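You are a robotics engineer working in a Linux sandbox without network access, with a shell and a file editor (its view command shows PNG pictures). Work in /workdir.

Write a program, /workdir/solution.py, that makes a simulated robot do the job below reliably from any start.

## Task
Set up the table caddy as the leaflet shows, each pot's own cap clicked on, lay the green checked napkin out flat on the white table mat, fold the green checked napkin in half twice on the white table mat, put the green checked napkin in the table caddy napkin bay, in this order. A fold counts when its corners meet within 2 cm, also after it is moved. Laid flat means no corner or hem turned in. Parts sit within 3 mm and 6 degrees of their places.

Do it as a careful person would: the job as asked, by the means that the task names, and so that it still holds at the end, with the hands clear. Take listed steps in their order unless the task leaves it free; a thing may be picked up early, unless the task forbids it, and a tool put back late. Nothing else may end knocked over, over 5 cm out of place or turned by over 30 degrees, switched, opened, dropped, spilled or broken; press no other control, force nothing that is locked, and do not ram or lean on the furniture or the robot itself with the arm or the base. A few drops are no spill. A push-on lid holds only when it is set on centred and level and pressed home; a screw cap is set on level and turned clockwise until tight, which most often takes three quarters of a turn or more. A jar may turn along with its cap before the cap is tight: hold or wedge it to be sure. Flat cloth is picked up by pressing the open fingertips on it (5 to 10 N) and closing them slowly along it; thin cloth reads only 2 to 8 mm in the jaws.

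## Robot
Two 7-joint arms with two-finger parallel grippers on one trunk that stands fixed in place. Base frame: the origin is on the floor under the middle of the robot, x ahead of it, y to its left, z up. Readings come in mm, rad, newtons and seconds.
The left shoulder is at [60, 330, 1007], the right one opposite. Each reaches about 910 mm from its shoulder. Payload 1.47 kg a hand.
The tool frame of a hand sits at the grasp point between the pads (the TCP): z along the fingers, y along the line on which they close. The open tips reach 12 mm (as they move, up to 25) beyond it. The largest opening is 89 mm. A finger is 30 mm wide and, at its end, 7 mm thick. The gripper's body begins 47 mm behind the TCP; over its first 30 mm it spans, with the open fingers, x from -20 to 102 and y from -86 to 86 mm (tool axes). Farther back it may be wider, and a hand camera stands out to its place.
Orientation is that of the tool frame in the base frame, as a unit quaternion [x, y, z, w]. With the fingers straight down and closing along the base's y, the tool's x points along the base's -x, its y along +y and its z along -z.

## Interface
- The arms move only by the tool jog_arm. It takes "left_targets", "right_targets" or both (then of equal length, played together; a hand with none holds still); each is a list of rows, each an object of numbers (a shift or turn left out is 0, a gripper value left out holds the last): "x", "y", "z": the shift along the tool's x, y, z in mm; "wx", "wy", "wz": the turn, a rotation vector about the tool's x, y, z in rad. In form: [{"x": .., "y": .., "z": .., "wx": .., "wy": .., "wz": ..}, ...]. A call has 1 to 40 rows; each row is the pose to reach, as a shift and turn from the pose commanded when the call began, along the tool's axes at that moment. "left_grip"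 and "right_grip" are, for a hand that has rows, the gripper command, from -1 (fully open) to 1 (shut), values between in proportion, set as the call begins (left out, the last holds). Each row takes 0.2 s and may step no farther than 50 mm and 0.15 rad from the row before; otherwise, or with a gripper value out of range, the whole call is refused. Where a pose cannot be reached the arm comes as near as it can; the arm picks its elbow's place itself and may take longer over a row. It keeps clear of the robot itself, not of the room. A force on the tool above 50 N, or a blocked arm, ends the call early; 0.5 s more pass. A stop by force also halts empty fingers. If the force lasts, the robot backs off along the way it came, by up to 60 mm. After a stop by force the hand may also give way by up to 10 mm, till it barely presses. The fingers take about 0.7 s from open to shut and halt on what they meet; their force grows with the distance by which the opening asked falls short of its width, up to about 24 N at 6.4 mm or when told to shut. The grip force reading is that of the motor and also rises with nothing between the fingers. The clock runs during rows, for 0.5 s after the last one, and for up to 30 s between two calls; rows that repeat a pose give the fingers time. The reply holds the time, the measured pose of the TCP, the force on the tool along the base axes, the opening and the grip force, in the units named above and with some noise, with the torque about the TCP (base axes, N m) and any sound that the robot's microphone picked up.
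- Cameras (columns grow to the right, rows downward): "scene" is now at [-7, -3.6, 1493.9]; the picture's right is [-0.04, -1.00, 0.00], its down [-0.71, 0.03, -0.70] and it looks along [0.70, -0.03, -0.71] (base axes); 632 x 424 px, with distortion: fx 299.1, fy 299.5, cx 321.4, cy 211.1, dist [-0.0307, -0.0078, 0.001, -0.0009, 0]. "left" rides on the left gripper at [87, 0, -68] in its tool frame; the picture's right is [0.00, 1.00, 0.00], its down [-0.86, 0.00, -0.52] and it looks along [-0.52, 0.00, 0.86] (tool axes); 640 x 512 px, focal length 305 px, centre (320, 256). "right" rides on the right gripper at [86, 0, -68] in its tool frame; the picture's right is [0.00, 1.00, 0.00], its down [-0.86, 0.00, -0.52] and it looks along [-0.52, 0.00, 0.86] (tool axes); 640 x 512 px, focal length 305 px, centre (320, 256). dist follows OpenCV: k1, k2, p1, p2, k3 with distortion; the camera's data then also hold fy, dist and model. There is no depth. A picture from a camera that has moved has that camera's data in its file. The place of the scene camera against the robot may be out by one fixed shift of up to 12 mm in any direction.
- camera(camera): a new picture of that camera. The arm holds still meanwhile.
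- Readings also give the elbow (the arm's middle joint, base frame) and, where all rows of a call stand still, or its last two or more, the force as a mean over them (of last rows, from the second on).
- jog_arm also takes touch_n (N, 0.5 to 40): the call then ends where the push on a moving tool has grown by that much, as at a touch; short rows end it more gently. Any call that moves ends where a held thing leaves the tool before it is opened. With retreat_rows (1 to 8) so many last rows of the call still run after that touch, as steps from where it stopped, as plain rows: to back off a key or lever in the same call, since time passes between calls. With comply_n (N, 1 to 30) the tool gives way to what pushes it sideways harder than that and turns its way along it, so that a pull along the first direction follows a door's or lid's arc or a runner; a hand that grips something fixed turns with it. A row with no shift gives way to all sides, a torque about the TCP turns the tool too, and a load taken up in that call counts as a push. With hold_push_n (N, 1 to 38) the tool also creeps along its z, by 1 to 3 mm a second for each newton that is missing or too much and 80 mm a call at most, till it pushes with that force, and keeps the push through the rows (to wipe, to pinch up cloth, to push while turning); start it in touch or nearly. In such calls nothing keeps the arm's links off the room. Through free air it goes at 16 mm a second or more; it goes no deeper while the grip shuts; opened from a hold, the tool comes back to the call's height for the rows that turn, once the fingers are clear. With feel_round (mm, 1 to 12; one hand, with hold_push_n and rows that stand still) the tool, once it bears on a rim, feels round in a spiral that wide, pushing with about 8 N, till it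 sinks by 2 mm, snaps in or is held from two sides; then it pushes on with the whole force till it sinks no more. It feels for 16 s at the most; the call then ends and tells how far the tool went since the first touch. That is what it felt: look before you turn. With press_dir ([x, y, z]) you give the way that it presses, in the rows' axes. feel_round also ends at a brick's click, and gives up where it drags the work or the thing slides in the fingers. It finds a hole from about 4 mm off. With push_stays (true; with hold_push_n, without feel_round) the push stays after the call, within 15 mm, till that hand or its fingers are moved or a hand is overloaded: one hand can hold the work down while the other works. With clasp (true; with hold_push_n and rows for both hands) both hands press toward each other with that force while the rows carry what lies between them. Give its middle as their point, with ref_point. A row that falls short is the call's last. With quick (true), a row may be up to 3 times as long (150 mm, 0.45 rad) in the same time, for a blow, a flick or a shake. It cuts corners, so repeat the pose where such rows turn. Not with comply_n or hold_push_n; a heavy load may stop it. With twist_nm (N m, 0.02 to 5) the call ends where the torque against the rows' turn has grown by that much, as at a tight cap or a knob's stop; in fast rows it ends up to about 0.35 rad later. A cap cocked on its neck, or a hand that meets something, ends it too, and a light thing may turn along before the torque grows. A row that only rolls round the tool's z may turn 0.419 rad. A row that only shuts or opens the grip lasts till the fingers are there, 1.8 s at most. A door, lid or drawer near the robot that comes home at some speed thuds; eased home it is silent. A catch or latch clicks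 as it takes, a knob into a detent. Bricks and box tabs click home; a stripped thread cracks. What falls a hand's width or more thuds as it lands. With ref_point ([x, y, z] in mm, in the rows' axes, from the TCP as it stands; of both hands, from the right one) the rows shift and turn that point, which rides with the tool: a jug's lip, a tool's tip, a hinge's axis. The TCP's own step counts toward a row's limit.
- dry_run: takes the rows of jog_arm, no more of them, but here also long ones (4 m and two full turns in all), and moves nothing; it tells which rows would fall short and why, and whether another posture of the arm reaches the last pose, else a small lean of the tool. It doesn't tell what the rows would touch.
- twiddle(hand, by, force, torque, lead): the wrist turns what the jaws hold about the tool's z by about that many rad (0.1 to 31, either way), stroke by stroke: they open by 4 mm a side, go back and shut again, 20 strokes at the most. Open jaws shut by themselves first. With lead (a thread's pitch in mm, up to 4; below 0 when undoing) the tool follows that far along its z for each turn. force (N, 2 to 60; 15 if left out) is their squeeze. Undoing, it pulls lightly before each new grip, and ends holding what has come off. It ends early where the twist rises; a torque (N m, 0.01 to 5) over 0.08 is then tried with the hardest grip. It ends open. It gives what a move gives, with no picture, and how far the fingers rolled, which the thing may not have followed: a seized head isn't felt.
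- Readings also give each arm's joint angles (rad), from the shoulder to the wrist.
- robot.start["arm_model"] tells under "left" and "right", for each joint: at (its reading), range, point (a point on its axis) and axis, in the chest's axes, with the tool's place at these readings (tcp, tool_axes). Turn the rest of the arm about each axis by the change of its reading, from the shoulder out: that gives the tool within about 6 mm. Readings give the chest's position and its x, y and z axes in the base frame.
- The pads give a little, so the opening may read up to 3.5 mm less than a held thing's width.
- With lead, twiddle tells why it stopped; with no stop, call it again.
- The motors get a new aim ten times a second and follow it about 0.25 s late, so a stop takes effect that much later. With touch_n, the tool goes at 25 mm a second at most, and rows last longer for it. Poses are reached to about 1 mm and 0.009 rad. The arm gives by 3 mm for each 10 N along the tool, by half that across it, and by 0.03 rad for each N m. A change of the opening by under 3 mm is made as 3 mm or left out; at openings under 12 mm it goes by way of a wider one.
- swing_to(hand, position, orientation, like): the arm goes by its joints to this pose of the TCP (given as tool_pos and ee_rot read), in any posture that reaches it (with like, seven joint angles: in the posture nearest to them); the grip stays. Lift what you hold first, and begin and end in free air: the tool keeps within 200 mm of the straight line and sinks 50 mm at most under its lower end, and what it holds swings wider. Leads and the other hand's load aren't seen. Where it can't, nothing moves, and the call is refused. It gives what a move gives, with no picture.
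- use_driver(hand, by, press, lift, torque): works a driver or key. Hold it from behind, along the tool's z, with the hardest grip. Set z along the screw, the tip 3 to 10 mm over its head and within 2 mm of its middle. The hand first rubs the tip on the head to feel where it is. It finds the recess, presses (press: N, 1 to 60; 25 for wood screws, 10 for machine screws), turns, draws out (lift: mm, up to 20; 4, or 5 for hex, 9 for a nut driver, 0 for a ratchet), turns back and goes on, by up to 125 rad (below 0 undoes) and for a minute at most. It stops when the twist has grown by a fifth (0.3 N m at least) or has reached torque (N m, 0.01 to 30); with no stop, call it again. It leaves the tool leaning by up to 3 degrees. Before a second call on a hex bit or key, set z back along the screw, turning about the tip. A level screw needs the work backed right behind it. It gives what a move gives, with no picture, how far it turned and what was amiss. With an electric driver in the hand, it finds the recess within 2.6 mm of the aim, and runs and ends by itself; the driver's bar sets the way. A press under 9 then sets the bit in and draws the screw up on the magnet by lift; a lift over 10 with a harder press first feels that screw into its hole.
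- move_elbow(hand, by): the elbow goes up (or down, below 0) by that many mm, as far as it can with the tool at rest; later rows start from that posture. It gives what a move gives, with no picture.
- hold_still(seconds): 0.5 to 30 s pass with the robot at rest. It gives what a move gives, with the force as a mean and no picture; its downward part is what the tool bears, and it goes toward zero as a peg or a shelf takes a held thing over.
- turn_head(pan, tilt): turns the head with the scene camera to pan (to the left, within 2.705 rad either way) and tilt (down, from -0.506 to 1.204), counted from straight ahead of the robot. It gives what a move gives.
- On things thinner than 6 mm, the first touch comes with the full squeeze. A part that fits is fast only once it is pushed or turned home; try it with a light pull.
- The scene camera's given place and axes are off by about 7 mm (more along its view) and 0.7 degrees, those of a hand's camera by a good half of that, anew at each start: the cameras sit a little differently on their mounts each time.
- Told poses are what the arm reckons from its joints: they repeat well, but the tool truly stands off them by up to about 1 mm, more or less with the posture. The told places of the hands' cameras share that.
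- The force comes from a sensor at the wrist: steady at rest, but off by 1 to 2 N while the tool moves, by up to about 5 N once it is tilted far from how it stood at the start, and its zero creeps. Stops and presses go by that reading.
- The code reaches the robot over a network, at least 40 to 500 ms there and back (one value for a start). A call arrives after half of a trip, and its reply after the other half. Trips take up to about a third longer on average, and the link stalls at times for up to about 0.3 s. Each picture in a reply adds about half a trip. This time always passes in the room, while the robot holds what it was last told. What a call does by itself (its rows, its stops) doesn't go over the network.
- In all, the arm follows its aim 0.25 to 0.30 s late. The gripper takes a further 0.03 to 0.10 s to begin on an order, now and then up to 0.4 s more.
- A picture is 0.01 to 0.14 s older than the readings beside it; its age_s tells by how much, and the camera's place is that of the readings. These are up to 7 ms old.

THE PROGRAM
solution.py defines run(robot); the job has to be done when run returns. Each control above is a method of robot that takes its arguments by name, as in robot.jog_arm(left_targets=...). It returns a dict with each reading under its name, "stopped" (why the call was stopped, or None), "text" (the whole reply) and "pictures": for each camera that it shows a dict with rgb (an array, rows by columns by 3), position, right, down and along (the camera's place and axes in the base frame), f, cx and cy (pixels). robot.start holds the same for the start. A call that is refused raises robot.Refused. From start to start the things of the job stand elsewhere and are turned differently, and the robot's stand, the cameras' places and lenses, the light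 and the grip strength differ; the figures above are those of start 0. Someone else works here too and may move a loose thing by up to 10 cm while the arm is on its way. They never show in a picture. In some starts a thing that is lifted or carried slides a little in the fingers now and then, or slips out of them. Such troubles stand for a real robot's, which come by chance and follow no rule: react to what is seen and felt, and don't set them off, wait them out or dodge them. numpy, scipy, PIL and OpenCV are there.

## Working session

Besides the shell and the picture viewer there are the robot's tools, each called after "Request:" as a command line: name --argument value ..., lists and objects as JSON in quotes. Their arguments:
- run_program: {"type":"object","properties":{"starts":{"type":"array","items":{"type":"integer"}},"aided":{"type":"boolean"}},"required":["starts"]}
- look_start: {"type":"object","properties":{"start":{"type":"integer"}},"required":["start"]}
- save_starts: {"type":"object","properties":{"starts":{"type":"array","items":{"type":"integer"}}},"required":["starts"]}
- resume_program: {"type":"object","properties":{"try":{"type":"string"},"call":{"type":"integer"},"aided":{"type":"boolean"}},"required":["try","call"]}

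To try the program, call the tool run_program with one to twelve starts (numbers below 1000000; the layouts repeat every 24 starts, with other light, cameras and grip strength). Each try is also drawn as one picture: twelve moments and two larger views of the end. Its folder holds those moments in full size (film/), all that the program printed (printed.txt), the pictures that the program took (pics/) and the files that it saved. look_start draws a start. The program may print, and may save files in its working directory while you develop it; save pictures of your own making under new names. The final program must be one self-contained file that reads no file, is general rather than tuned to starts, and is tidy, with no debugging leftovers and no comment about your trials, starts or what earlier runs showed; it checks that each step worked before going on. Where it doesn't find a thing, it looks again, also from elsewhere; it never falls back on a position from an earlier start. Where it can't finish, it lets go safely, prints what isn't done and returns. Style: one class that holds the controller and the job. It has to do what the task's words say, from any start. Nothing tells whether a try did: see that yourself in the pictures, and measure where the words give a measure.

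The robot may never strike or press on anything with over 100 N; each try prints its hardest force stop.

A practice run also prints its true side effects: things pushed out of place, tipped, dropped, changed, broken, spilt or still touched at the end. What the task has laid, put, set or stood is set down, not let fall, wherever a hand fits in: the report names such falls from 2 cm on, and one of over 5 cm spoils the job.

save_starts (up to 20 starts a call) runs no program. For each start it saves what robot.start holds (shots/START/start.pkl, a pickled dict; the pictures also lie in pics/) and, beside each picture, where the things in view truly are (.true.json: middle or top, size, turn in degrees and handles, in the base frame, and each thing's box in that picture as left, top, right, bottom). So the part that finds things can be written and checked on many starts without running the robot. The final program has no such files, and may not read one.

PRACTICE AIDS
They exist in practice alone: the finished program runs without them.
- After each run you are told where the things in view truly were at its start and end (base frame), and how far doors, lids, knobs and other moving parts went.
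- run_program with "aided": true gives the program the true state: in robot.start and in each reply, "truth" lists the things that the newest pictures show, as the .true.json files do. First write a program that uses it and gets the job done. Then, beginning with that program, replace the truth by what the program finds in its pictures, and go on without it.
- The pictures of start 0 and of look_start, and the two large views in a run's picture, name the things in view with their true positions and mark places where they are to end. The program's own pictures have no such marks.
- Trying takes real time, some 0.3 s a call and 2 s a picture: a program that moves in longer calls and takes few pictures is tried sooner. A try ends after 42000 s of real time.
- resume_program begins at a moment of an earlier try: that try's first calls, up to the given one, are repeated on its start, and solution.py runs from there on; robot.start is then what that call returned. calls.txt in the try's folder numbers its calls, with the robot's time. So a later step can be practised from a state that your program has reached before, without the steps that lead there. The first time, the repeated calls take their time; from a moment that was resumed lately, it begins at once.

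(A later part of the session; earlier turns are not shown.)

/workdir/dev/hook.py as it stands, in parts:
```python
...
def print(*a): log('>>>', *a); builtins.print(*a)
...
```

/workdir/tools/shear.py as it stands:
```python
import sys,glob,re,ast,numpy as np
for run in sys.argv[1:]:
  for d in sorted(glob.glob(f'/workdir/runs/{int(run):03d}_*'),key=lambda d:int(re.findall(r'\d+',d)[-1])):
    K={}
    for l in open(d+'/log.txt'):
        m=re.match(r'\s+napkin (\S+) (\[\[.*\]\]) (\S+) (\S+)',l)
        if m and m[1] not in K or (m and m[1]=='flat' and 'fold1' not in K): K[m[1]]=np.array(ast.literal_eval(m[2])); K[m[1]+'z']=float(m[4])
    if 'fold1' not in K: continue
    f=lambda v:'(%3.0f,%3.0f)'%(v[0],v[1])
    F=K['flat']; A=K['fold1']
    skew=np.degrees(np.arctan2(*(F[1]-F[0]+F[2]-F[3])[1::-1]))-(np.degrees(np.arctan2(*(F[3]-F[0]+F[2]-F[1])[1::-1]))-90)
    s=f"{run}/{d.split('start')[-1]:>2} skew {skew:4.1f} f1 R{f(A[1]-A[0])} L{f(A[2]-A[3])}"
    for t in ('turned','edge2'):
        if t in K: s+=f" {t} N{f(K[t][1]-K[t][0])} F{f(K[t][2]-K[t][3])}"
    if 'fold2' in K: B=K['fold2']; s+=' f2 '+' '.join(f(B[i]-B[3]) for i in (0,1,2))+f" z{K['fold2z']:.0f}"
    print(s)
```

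```bash
cd /workdir && python3 tools/shear.py 24 25 26 28 29 31 | python3 -c "
import sys,re,numpy as np
R=[]
for l in sys.stdin:
    m=re.search(r'skew +(\S+) f1 R\(\s*(\S+),\s*(\S+)\) L\(\s*(\S+),\s*(\S+)\)',l); v=[float(x) for x in m.groups()]
    if v[0]<0.1 and max(map(abs,v))<12: R.append(v)
R=np.array(R); tau=(R[:,1]-R[:,3])/2; S=(R[:,2]+R[:,4])/2
A=np.c_[np.ones(len(R)),tau,R[:,0]]; c=np.linalg.lstsq(A,S,rcond=None)[0]; print(len(R),c,(S-A@c).std(),S.std(),R.mean(0),R.std(0))
"; grep -n "def turn_packet" -A14 old/src26/*.py dev/c3.py dev/c4.py | cut -c1-190 | head -40; python3 tools/multi.py 31_65_71_66 3 1.4 560,920,-400,-60 end
```

```text
57 [1.86751126 0.65490764 3.97745214] 0.8938568295552394 2.242802516298757 [-1.34912281  3.22807018 -3.78947368  1.49122807 -2.07017544] [0.4827272  2.25573378 2.67369802 1.27214154 2.30833463]
old/src26/g_napkin.py:148:    def turn_packet(self, corners, y):
old/src26/g_napkin.py-149-        """Slide the twice folded napkin half way round, till its hems hang a little over the table's edge."""
old/src26/g_napkin.py-150-        near, far = corners
old/src26/g_napkin.py-151-        way = heading(near[0] - near[1]) - 90
old/src26/g_napkin.py-152-        hems = near.mean(0) + np.mean((far - near) @ toward(way)) * toward(way)
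old/src26/g_napkin.py-153-        start, pivot = hems - HOLD * toward(way), np.array([self.edge + 135, y])
old/src26/g_napkin.py-154-        path = [self.standing(start, way, self.least_lean(RIGHT, start, way) * toward(way))]
old/src26/g_napkin.py-155-        path += [self.standing(pivot + (NAPKIN / 4 - HOLD) * toward(yaw), yaw, (0, 0)) for yaw in np.linspace(way, 180, 7)]
old/src26/g_napkin.py-156-        self.drag({RIGHT: path + [self.standing((self.edge - OVERHANG2 + HOLD, y), 180, (0, 0))]}, TURN_OPENING)
old/src26/g_napkin.py-157-
old/src26/g_napkin.py-158-    def slide_packet(self, corners, y):
old/src26/g_napkin.py-159-        near, far = corners
old/src26/g_napkin.py-160-        way = heading(near[0] - near[1]) - 90
old/src26/g_napkin.py-161-        self.slide({RIGHT: (near.mean(0) + 42 * toward(way), (self.edge - OVERHANG2 + 42, y))}, 0, {RIGHT: -90})
old/src26/g_napkin.py-162-
```

View /workdir/view/a.png

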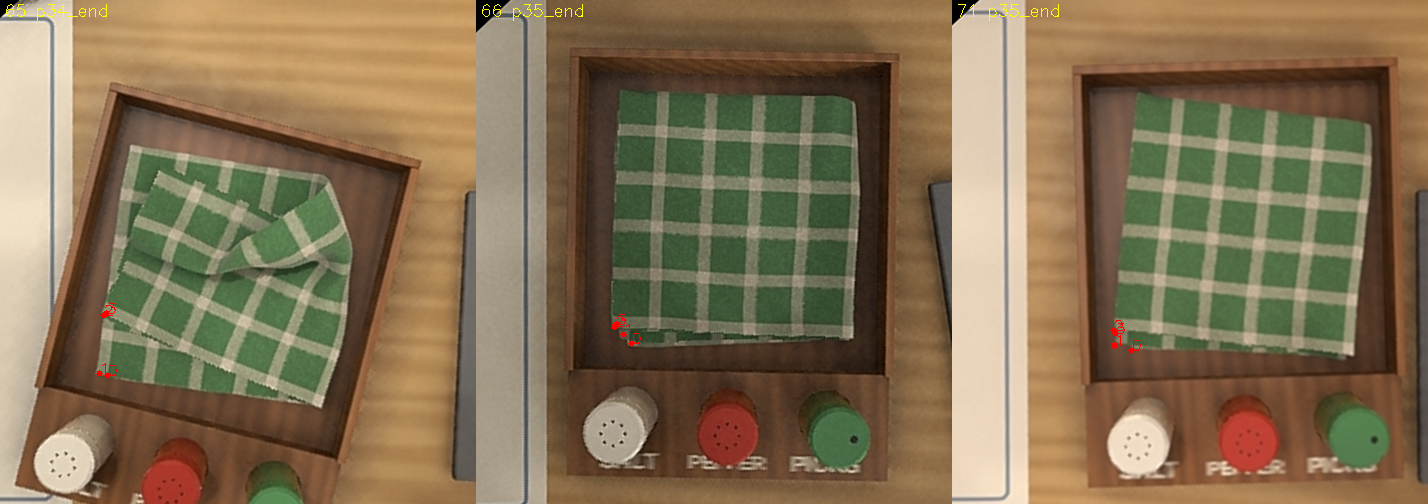

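```bash
cd /workdir && wc -l src/*.py && ls dev tools
```

```text
  114 src/a_head.py
  144 src/b_arms.py
  171 src/c_sight.py
  257 src/d_caddy.py
  150 src/e_cloth_sight.py
  105 src/f_cloth_hands.py
  256 src/g_napkin.py
   62 src/z_job.py
 1259 total
dev:
base.py
c1.py
c2.py
c3.py
c4.py
c5.py
c6.py
c7.py
core.py
e1.py
e10.py
e11.py
e2.py
e3.py
e4.py
e5.py
e6.py
e7.py
e8.py
e9.py
fit.py
hook.py
k1.py
k2.py
k3.py
k4.py
p1.py
vis.py
which.py

tools:
build.sh
caddymoves.py
corners.py
crop.py
ears.py
folds.py
geo.py
ik.py
kites.py
logs.sh
mock.py
multi.py
offline.py
picks.py
shapes.py
shear.py
sheet.py
skew.py
stage.py
starts.py
story.py
tab.py
```

```bash
cd /workdir && cat src/a_head.py src/b_arms.py src/c_sight.py
```

```text
"""Set up the table caddy, then spread the napkin, fold it twice and lay it in the caddy's bay.

Lengths are in mm and angles in degrees, in the robot's base frame. A hand's pose is
[x, y, z, yaw, lean x, lean y]: the place of its closed fingertips, the heading of its camera
side, and the way and angle that the fingers point off straight down.
"""
from contextlib import suppress

import cv2
import numpy as np
from scipy.ndimage import gaussian_filter1d, median_filter
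from scipy.optimize import least_squares
from scipy.spatial.transform import Rotation

STEPS = ('set up the caddy', 'lay the napkin flat', 'fold it twice', 'put it in its bay')

LEFT, RIGHT = 'left', 'right'
HANDS = (LEFT, RIGHT)
SIDE = {LEFT: 1, RIGHT: -1}
SHOULDER = {LEFT: np.array([60., 330., 1007.]), RIGHT: np.array([60., -330., 1007.])}
UPPER_ARM, FOREARM, WRIST_OFFSET, WRIST_TO_TIP = 297.7, 351.2, 76., 271.
TIP = 24.                        # from the TCP to the closed fingertips
CAMERA = np.array([86., 0., -68. - TIP])
WIDE = 89.
PARK = {LEFT: (680, 390, 900), RIGHT: (600, -330, 960)}
UP = np.array([0., 0., 1.])

# Heights of the table, the parts board, the caddy's floor, its wells' rim and a fitted cap's foot.
TABLE, BOARD, FLOOR, RIM, CAP_SEAT = 740., 748., 746., 762., 797.
WELL_PITCH, WELLS_TO_BAY, BAY = 66., 134., 200.
MAT, NAPKIN, STRIPE = 380., 333., 9.         # the mat's and the napkin's side, a pale stripe's width
HALF = NAPKIN / 2
COLOURS = ('white', 'red', 'green')          # salt, pepper, picks: the leaflet's order, left to right
CAP_HOLES = {'white': (8, 7.3), 'red': (8, 7.3), 'green': (1, 9.)}   # count, distance from the middle

# Taking a hem by its faces: how far it hangs over the table's edge, and how the hands come at it.
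OVERHANG, SCOOP_TILT, SCOOP_OPENING = 23., 50, 52
SPLAY = {LEFT: 0, RIGHT: 16}
SCOOP_POSTURE = {LEFT: [1.1, 0.6, -0.7, 2.6, 0.1, -0.7], RIGHT: [1.2, 0.6, -0.55, 2.5, 0., -0.7]}
LOWER_TIP = [(-35, 30), (-35, -32), (-15, -28), (-5, -16), (-4, 4)]   # its way, from the table's edge
LAY_END = 0.
TAB_FALL = 29.                   # how far beyond the fingertips such a hem comes to lie

# Round things as convex pieces, each a list of rings (radius, height).
NECK = [[(15, 49.8), (15, 58.4), (13.6, 60)], [(11.9, 60)]]
SHAPES = {
    'pot': [[(17.4, 0), (17.9, 1), (17.9, 49.8)]] + NECK,
    'sunk pot': [[(17.9, RIM - FLOOR), (17.9, 49.8)]] + NECK,
    'cap': [[(18, 0), (17.6, 12.1), (16.1, 14)], [(16.1, 14)]],
    'well': [[(18.6, 0)]],
}
CIRCLE = np.array([[np.cos(a), np.sin(a), 0] for a in np.linspace(0, 2 * np.pi, 48, endpoint=False)])

# The table as a grid of places to search.
CELL = 2.
GRID = np.stack(np.meshgrid(np.arange(440, 1020, CELL), np.arange(-680, 560, CELL), indexing='ij'), -1)


def unit(v):
    return np.asarray(v, float) / max(np.linalg.norm(v), 1e-9)


def gap(a, b):
    """Distance between two places, seen from above."""
    return float(np.hypot(a[0] - b[0], a[1] - b[1]))


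def heading(v):
    return float(np.degrees(np.arctan2(v[1], v[0])))


def toward(angle):
    return np.array([np.cos(np.radians(angle)), np.sin(np.radians(angle))])


def wrap(angle, period=360):
    return (angle + period / 2) % period - period / 2


def pose(xy, z, yaw, lean=(0, 0)):
    return np.array([xy[0], xy[1], z, yaw, lean[0], lean[1]], float)


def moved(q, shift):
    return q + np.r_[shift, np.zeros(len(q) - len(shift))]


def raised(q, dz):
    return moved(q, dz * UP)


def attitude(q):
    """The tool frame's orientation at a pose."""
    return (Rotation.from_rotvec([q[5], -q[4], 0], degrees=True)
            * Rotation.from_euler('xz', [180, q[3]], degrees=True))


class CaddyJob:
    """Drives both arms through the job. A step that goes wrong raises RuntimeError and is tried again."""

    def __init__(self, robot):
        self.robot = robot
        self.state = dict(robot.start)
        self.done = 0                    # how many of the job's steps are done
        self.heard_snap = False
        self.mount = np.zeros(6)         # how the right camera sits off its told place
        self.caddy = None                # (middle well, heading from the wells into the bay)
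        self.slots = ['well'] * 3        # what tops each well: 'well', 'sunk pot' or 'cap'
        self.parts = {}                  # (kind, colour): foot of a part that is still loose
        self.board_yaw = 0.
        self.carried = None              # (foot in the tool frame, where it was taken from)
        self.mat = self.edge = None      # the mat's middle, the x of the table's front edge
        self.napkin = None               # its corners as last seen: near and far, each left and right
        self.relays = 0                  # how often in a row it was laid again from its near corners

    # ------------------------------------------------------------------ arms

    def call(self, name, **args):
        try:
            reply = getattr(self.robot, name)(**args)
        except self.robot.Refused as refusal:
            raise RuntimeError(f'{name} was refused: {refusal}') from refusal
        self.state.update(reply)
        self.heard_snap |= any('heard' in line and ('snap' in line or 'click' in line)
                               for line in reply['text'].splitlines())
        return reply

    def frame(self, hand):
        return np.array(self.state[hand + '_tool_pos'], float), Rotation.from_quat(self.state[hand + '_ee_rot'])

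    def width(self, hand):
        return self.state[hand + '_grip_width']

    def at(self, hand):
        """The hand's measured pose."""
        tcp, turn = self.frame(hand)
        return self.pose_of(hand, tcp + TIP * turn.apply(UP), turn)

    @staticmethod
    def pose_of(hand, tip, turn):
        """The pose with the fingertips at a place and the tool frame turned so."""
        fingers = turn.apply(UP)
        lean = unit(fingers[:2]) * np.degrees(np.arccos(np.clip(-fingers[2], -1, 1)))
        upright = Rotation.from_rotvec([lean[1], -lean[0], 0], degrees=True).inv() * turn
        outward = heading(tip - SHOULDER[hand])
        return pose(tip, tip[2], outward + wrap(heading(upright.apply([1, 0, 0])) - outward), lean)

    @staticmethod
    def posture(hand, q):
        """How far the wrist is from the shoulder at a pose, and how far the upper arm tips forward."""
        fingers = attitude(q).apply(UP)
        wrist = q[:3] - WRIST_TO_TIP * fingers - SHOULDER[hand]
        wrist -= WRIST_OFFSET * unit(wrist - fingers * (wrist @ fingers))
        span = np.linalg.norm(wrist)
        bend = (UPPER_ARM ** 2 + span ** 2 - FOREARM ** 2) / (2 * UPPER_ARM * span)
        return span, np.degrees(np.arccos(wrist[2] / span) - np.arccos(np.clip(bend, -1, 1)))

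    def within_reach(self, hand, q, span):
        """The pose, leant outward till the arm reaches it or inward till the elbow stays in front."""
        if span is None:
            return q
        q = q.copy()
        offset = q[:3] - SHOULDER[hand]
        outward = unit(offset[:2])
        most = 74 + heading([np.linalg.norm(offset[:2]), offset[2]])
        while self.posture(hand, q)[0] > span and q[4:] @ outward < most:
            q[4:] += 0.5 * outward
        while self.posture(hand, q)[1] < 26.2 and self.posture(hand, q)[0] < span - 3 and q[4:] @ outward > -40:
            q[4:] -= 0.5 * outward
        return q

    def rows_along(self, paths, step, span):
        """Tool frames, a row apart, along each hand's list of poses; span None keeps their leans."""
        def frames(poses):
            return {h: (q[:3] - TIP * attitude(q).apply(UP), attitude(q)) for h, q in poses.items()}

        def pieces(a, b, length, angle):
            return int(np.ceil(max(max(np.linalg.norm(b[h][0] - a[h][0]) / length,
                                       (a[h][1].inv() * b[h][1]).magnitude() / angle, 1e-6) for h in a)))

        here = {h: self.at(h) for h in paths}
        knots = [{h: self.frame(h) for h in paths}]
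        for leg in zip(*paths.values()):
            there = {h: self.within_reach(h, q, span) for h, q in zip(paths, leg)}
            count = max(pieces(frames(here), frames(there), step, 0.14),
                        *(int(abs(there[h][3] - here[h][3]) / 8) + 1 for h in paths))
            knots += [frames({h: self.within_reach(h, here[h] + (there[h] - here[h]) * i / count, span and span + 15)
                              for h in paths}) for i in range(1, count)] + [frames(there)]
            here = there
        rows = []
        for a, b in zip(knots, knots[1:]):
            count = pieces(a, b, min(49, 1.3 * step), 0.147)
            rows += [{h: (a[h][0] + (b[h][0] - a[h][0]) * i / count,
                          a[h][1] * Rotation.from_rotvec((a[h][1].inv() * b[h][1]).as_rotvec() * i / count))
                      for h in paths} for i in range(1, count + 1)]
        return rows

    def jog(self, rows, grip, **options):
        """Play rows of tool frames in one call; grip is the opening that all its hands take."""
        for hand in rows[0]:
            tcp, turn = self.frame(hand)
            steps = [np.r_[turn.inv().apply(row[hand][0] - tcp), (turn.inv() * row[hand][1]).as_rotvec()] for row in rows]
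            options[hand + '_targets'] = [dict(zip(('x', 'y', 'z', 'wx', 'wy', 'wz'), s.tolist())) for s in steps]
            if grip is not None:
                options[hand + '_grip'] = 1 - 2 * grip / WIDE
        return self.call('jog_arm', **options)['stopped']

    def move(self, paths, grip=None, step=48, span=605, wait=0, **options):
        """Take the hands through their poses in free air, after so many rows of waiting for the grip."""
        rows = [{h: self.frame(h) for h in paths}] * wait + self.rows_along(paths, step, span)
        for first in range(0, max(len(rows) - 1, 1), 39):
            stopped = self.jog(rows[first:first + 40], grip, **options)
            if stopped:
                raise RuntimeError(f'a move was stopped: {stopped}')
        if any(np.linalg.norm(self.frame(h)[0] - rows[-1][h][0]) > 30 for h in paths):
            raise RuntimeError('a move fell short')

    def shift(self, shifts, rows=1, grip=None, **options):
        """Shift the hands in straight lines; returns why the call ended early, if it did."""
        start = {h: self.frame(h) for h in shifts}
        return self.jog([{h: (start[h][0] + np.asarray(shifts[h], float) * i / rows, start[h][1]) for h in shifts}
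                         for i in range(1, rows + 1)], grip, **options)

    def grip(self, hand, opening):
        self.shift({hand: 0 * UP}, grip=opening)

    def rise(self, hands, z, grip=None):
        """Take the hands straight up to at least this height."""
        for _ in range(3):
            lacking = {h: max(z - self.at(h)[2], 0) * UP for h in hands}
            most = max(shift[2] for shift in lacking.values())
            if most < 5 or not self.shift(lacking, int(most / 40) + 1, grip):
                return

    def press_down(self, hand):
        """Straight down, in the hand's tool axes."""
        return self.frame(hand)[1].inv().apply(-UP).tolist()

    def swing(self, hand, q, like=None):
        """Go to a pose by the joints, ending near the given joint angles, else with the elbow up and in front."""
        if like is None:
            q = self.within_reach(hand, q, 605)
            outward = heading(q[:3] - SHOULDER[hand])
            like = [-SIDE[hand] * np.radians(outward), 0.4, 0, 1.4, 0, 1.0, SIDE[hand] * np.radians(wrap(q[3] - outward))]
        try:
            self.call('swing_to', hand=hand, position=(q[:3] - TIP * attitude(q).apply(UP)).tolist(),
                      orientation=attitude(q).as_quat().tolist(), like=like)
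        except RuntimeError:
            self.move({hand: [q]}, span=None)

    def park(self, hand):
        self.swing(hand, pose(PARK[hand], PARK[hand][2], 0))

    def withdraw(self, hand):
        """Open the hand and take it out of the way."""
        self.grip(hand, 58)
        self.rise([hand], 880)
        self.park(hand)

    # ------------------------------------------------------------------ sight

    def look(self):
        """A picture from the right hand's camera, with the log of its colours and the hand's state."""
        told = self.call('camera', camera=RIGHT)['pictures'][RIGHT]
        return self.remounted({
            'told': np.array([told[k] for k in ('position', 'right', 'down', 'along')], float),
            'lens': np.array([[told['f'], 0, told['cx']], [0, told.get('fy', told['f']), told['cy']], [0, 0, 1]]),
            'dist': np.array(told.get('dist', np.zeros(5)), float),
            'log': np.log(cv2.GaussianBlur(told['rgb'].astype(np.float32), (0, 0), 0.7) + 12),
            'hand': self.frame(RIGHT), 'opening': self.width(RIGHT)}, self.mount)

    @staticmethod
    def remounted(pic, mount):
        """The picture with its camera's place corrected by a shift and a turn (as a shift at 300 mm)."""
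        axes = pic['told'][1:]
        return {**pic, 'eye': pic['told'][0] + mount[:3] @ axes,
                'axes': Rotation.from_rotvec(mount[3:] / 300).as_matrix() @ axes}

    @staticmethod
    def view_from(eye, yaw, lean=31):
        """The pose that puts the camera at a place; with the full lean it looks straight down."""
        q = pose(eye, eye[2], yaw, lean * toward(yaw))
        return moved(q, -attitude(q).apply(CAMERA))

    @staticmethod
    def project(pic, points):
        seen = (points - pic['eye']) @ pic['axes'].T
        x, y = (np.clip(seen[..., i] / np.maximum(seen[..., 2], 1), -2, 2) for i in (0, 1))
        k1, k2, p1, p2, k3 = pic['dist']
        r = x * x + y * y
        bent = np.stack([x * k + 2 * p1 * x * y + p2 * (r + 2 * x * x), y * k + p1 * (r + 2 * y * y) + 2 * p2 * x * y], -1)
        return bent * pic['lens'].diagonal()[:2] + pic['lens'][:2, 2]

    @staticmethod
    def rays(pic, pixels):
        flat = cv2.undistortPoints(np.asarray(pixels, float)[:, None], pic['lens'], pic['dist'])[:, 0]
        return flat @ pic['axes'][:2] + pic['axes'][2]

    @staticmethod
    def sample(image, pixels):
        pixels = np.asarray(pixels, np.float32)
        values = cv2.remap(image, pixels.reshape(-1, pixels.shape[-2], 2), None, cv2.INTER_LINEAR,
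                           borderMode=cv2.BORDER_REPLICATE)
        return values.reshape(pixels.shape[:-1] + image.shape[2:])

    def in_view(self, pic, points):
        """Which points lie in the picture and are not behind the hand's own fingers."""
        pixels = self.project(pic, points)
        rows, columns = pic['log'].shape[:2]
        clear = (pixels > 2).all(-1) & (pixels < [columns - 3, 0.91 * rows]).all(-1)
        tcp, turn = pic['hand']
        eye, way = (pic['eye'] - tcp) @ turn.as_matrix(), (points - pic['eye']) @ turn.as_matrix()
        for face in (17, 6, -6, -17):
            _, across, along = np.moveaxis(eye + way * (face - eye[0]) / np.minimum(way[..., :1], -1e-3), -1, 0)
            beside = np.abs(across) - pic['opening'] / 2
            clear &= ~((along < TIP) & (beside > -1.5) & (beside < 12 + 0.8 * (TIP - along)))
        return clear

    def plan_view(self, pic, image, z):
        """The image laid on the table grid at a height, and which of the grid the picture shows."""
        points = np.dstack([GRID, np.full(GRID.shape[:2], z)])
        return self.sample(image, self.project(pic, points)), self.in_view(pic, points)

    @staticmethod
    def tint(pic, colour):
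        """How much each pixel has a part's colour, from 0 to 1."""
        red, green, blue = np.moveaxis(pic['log'], 2, 0)
        if colour == 'white':
            share = np.minimum((blue - np.median(blue) - 0.35) / 0.2, (blue - red + 0.5) / 0.15)
        else:
            share = (red - green - 0.45) / 0.15 if colour == 'red' else (green - red - 0.02) / 0.12
        return np.clip(share, 0, 1).astype(np.float32)

    @staticmethod
    def ring_mean(plan, inner, outer):
        size = int(outer / CELL) + 1
        radius = np.hypot(*np.mgrid[-size:size + 1, -size:size + 1]) * CELL
        kernel = ((radius >= inner) & (radius <= outer)).astype(np.float32)
        return cv2.filter2D(plan.astype(np.float32), -1, kernel / kernel.sum())

    def top_map(self, pics, kind, colour, foot):
        """For each place, how well such a thing's top fits there in all pictures that show the place."""
        z, maps = foot + SHAPES[kind][-1][0][1], []
        for pic in pics:
            if kind == 'well':
                plan, shown = self.plan_view(pic, pic['log'][..., 1], z)
                fits = np.minimum(2 * (self.ring_mean(plan, 20, 25) - self.ring_mean(plan, 10, 17)), 1)
            else:
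                plan, shown = self.plan_view(pic, self.tint(pic, colour), z)
                filled = cv2.morphologyEx(plan, cv2.MORPH_CLOSE, np.ones((13, 13)))
                fits = self.ring_mean(filled, 0, 14) - 0.7 * self.ring_mean(plan, 19, 24)
            maps.append(np.where(self.ring_mean(shown, 0, 18) > 0.8, fits, 9))
        views = np.sum(np.array(maps) < 9, axis=0)
        weight = np.select([views == 0, views < min(2, len(pics))], [0, 0.3 if kind == 'pot' else 0.8], 1)
        return (np.maximum(np.min(maps, axis=0), 0) * weight).astype(np.float32)

    def outline(self, pic, kind, foot, turn):
        """Pixels along a round thing's visible edges, and their outward normals."""
        pixels, normals = np.zeros((0, 2)), np.zeros((0, 2))
        for piece in SHAPES[kind]:
            rings = foot + turn.apply(np.vstack([radius * CIRCLE + z * UP for radius, z in piece]))
            hull = cv2.convexHull(self.project(pic, rings).astype(np.float32))[:, 0]
            sides = np.roll(hull, -1, axis=0) - hull
            ends = np.r_[0, np.cumsum(np.linalg.norm(sides, axis=1))]
            walked = np.arange(0, ends[-1], 2.5)
            side = np.searchsorted(ends, walked, 'right') - 1
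            along = sides[side] / np.diff(ends)[side, None]
            edge, outward = hull[side] + along * (walked - ends[side])[:, None], along[:, ::-1] * [1, -1]
            bare = (pixels @ outward.T - (edge * outward).sum(1) > -1).any(1)
            pixels, normals = np.vstack([pixels[bare], edge]), np.vstack([normals[bare], outward])
        return pixels, normals

    def fit(self, pic, kind, foot, reach, rise=0., turn=Rotation.identity()):
        """Move a thing's outline onto the picture's edges. Returns its foot and the edges' support."""
        guess = foot = np.array(foot, float)
        for scale in (1, 0.4, 0.12):
            if not self.in_view(pic, foot + turn.apply(SHAPES[kind][-1][0][1] * UP + 12 * CIRCLE)).any():
                return foot, 0.
            pixels, normals = self.outline(pic, kind, foot, turn)
            sight = foot + turn.apply(0.7 * SHAPES[kind][0][-1][1] * UP) - pic['eye']
            depth = sight @ pic['axes'][2]
            points = pic['eye'] + self.rays(pic, pixels) * depth
            shown = self.in_view(pic, points)
            if shown.mean() < 0.5:
                return foot, 0.
            pixels, normals, points = pixels[shown], normals[shown], points[shown]
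            slopes = np.array([((self.project(pic, points + axis) - pixels) * normals).sum(1) for axis in np.eye(3)])
            steps = np.linspace(-scale, scale, 15)
            shifts = np.stack(np.meshgrid(steps * reach, steps * reach, steps * rise if rise else 0), -1).reshape(-1, 3)
            shifts[:, :2] += shifts[:, 2:] * sight[:2] / sight[2]
            offsets = shifts @ slopes
            line = np.arange(offsets.min() - 1, offsets.max() + 1, 0.25)
            half = max(0.7, reach * scale * pic['lens'][0, 0] / depth / 7)
            outer, inner = (self.sample(pic['log'], pixels[:, None] + (line + d)[:, None] * normals[:, None])
                            for d in (half, -half))
            contrast = np.linalg.norm(outer - inner, axis=2)
            edges = contrast / (contrast + 0.3)
            support = edges[np.arange(len(pixels)), np.rint((offsets - line[0]) * 4).astype(int)].mean(1)
            best = np.argmax(support - 0.005 * np.linalg.norm(foot + shifts - guess, axis=1))
            foot = foot + shifts[best]
        return foot, support[best]

    def match(self, pic, kind, colour, foot, reach, rise=0.):
        """The foot of such a thing near a place, and by how much the picture bears it out."""
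        foot, support = self.fit(pic, kind, foot, reach, rise)
        top = foot + SHAPES[kind][-1][0][1] * UP

        def ring(image, radius):
            return self.sample(image, self.project(pic, top + radius * CIRCLE)).mean()

        if kind == 'well':
            likely = ring(pic['log'][..., 1], 22) - ring(pic['log'][..., 1], 15) > 0.2
        else:
            likely = ring(self.tint(pic, colour), 13.3) > 0.3
        return foot, max(support - 0.27, 0) if likely else 0

    def confirm(self, pic, kind, colour, foot, reach=7., rise=0.):
        """The thing's exact foot if the picture shows it near there, else None."""
        foot, merit = self.match(pic, kind, colour, foot, reach, rise)
        return foot if merit else None

    def hole_heading(self, pic, colour, foot):
        """The direction from a cap's middle to its hole, or to one of its ring of holes."""
        count, distance = CAP_HOLES[colour]
        ring = np.c_[toward(np.arange(360.)).T, np.zeros(360)]
        points = foot + 14 * UP + (distance + np.linspace(-1, 1, 5))[:, None, None] * ring
        shade = self.sample(pic['log'].mean(2), self.project(pic, points)).mean(0).reshape(count, -1).mean(0)
        return float(np.argmin(gaussian_filter1d(shade, 6, mode='wrap') - gaussian_filter1d(shade, 25, mode='wrap')))
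```

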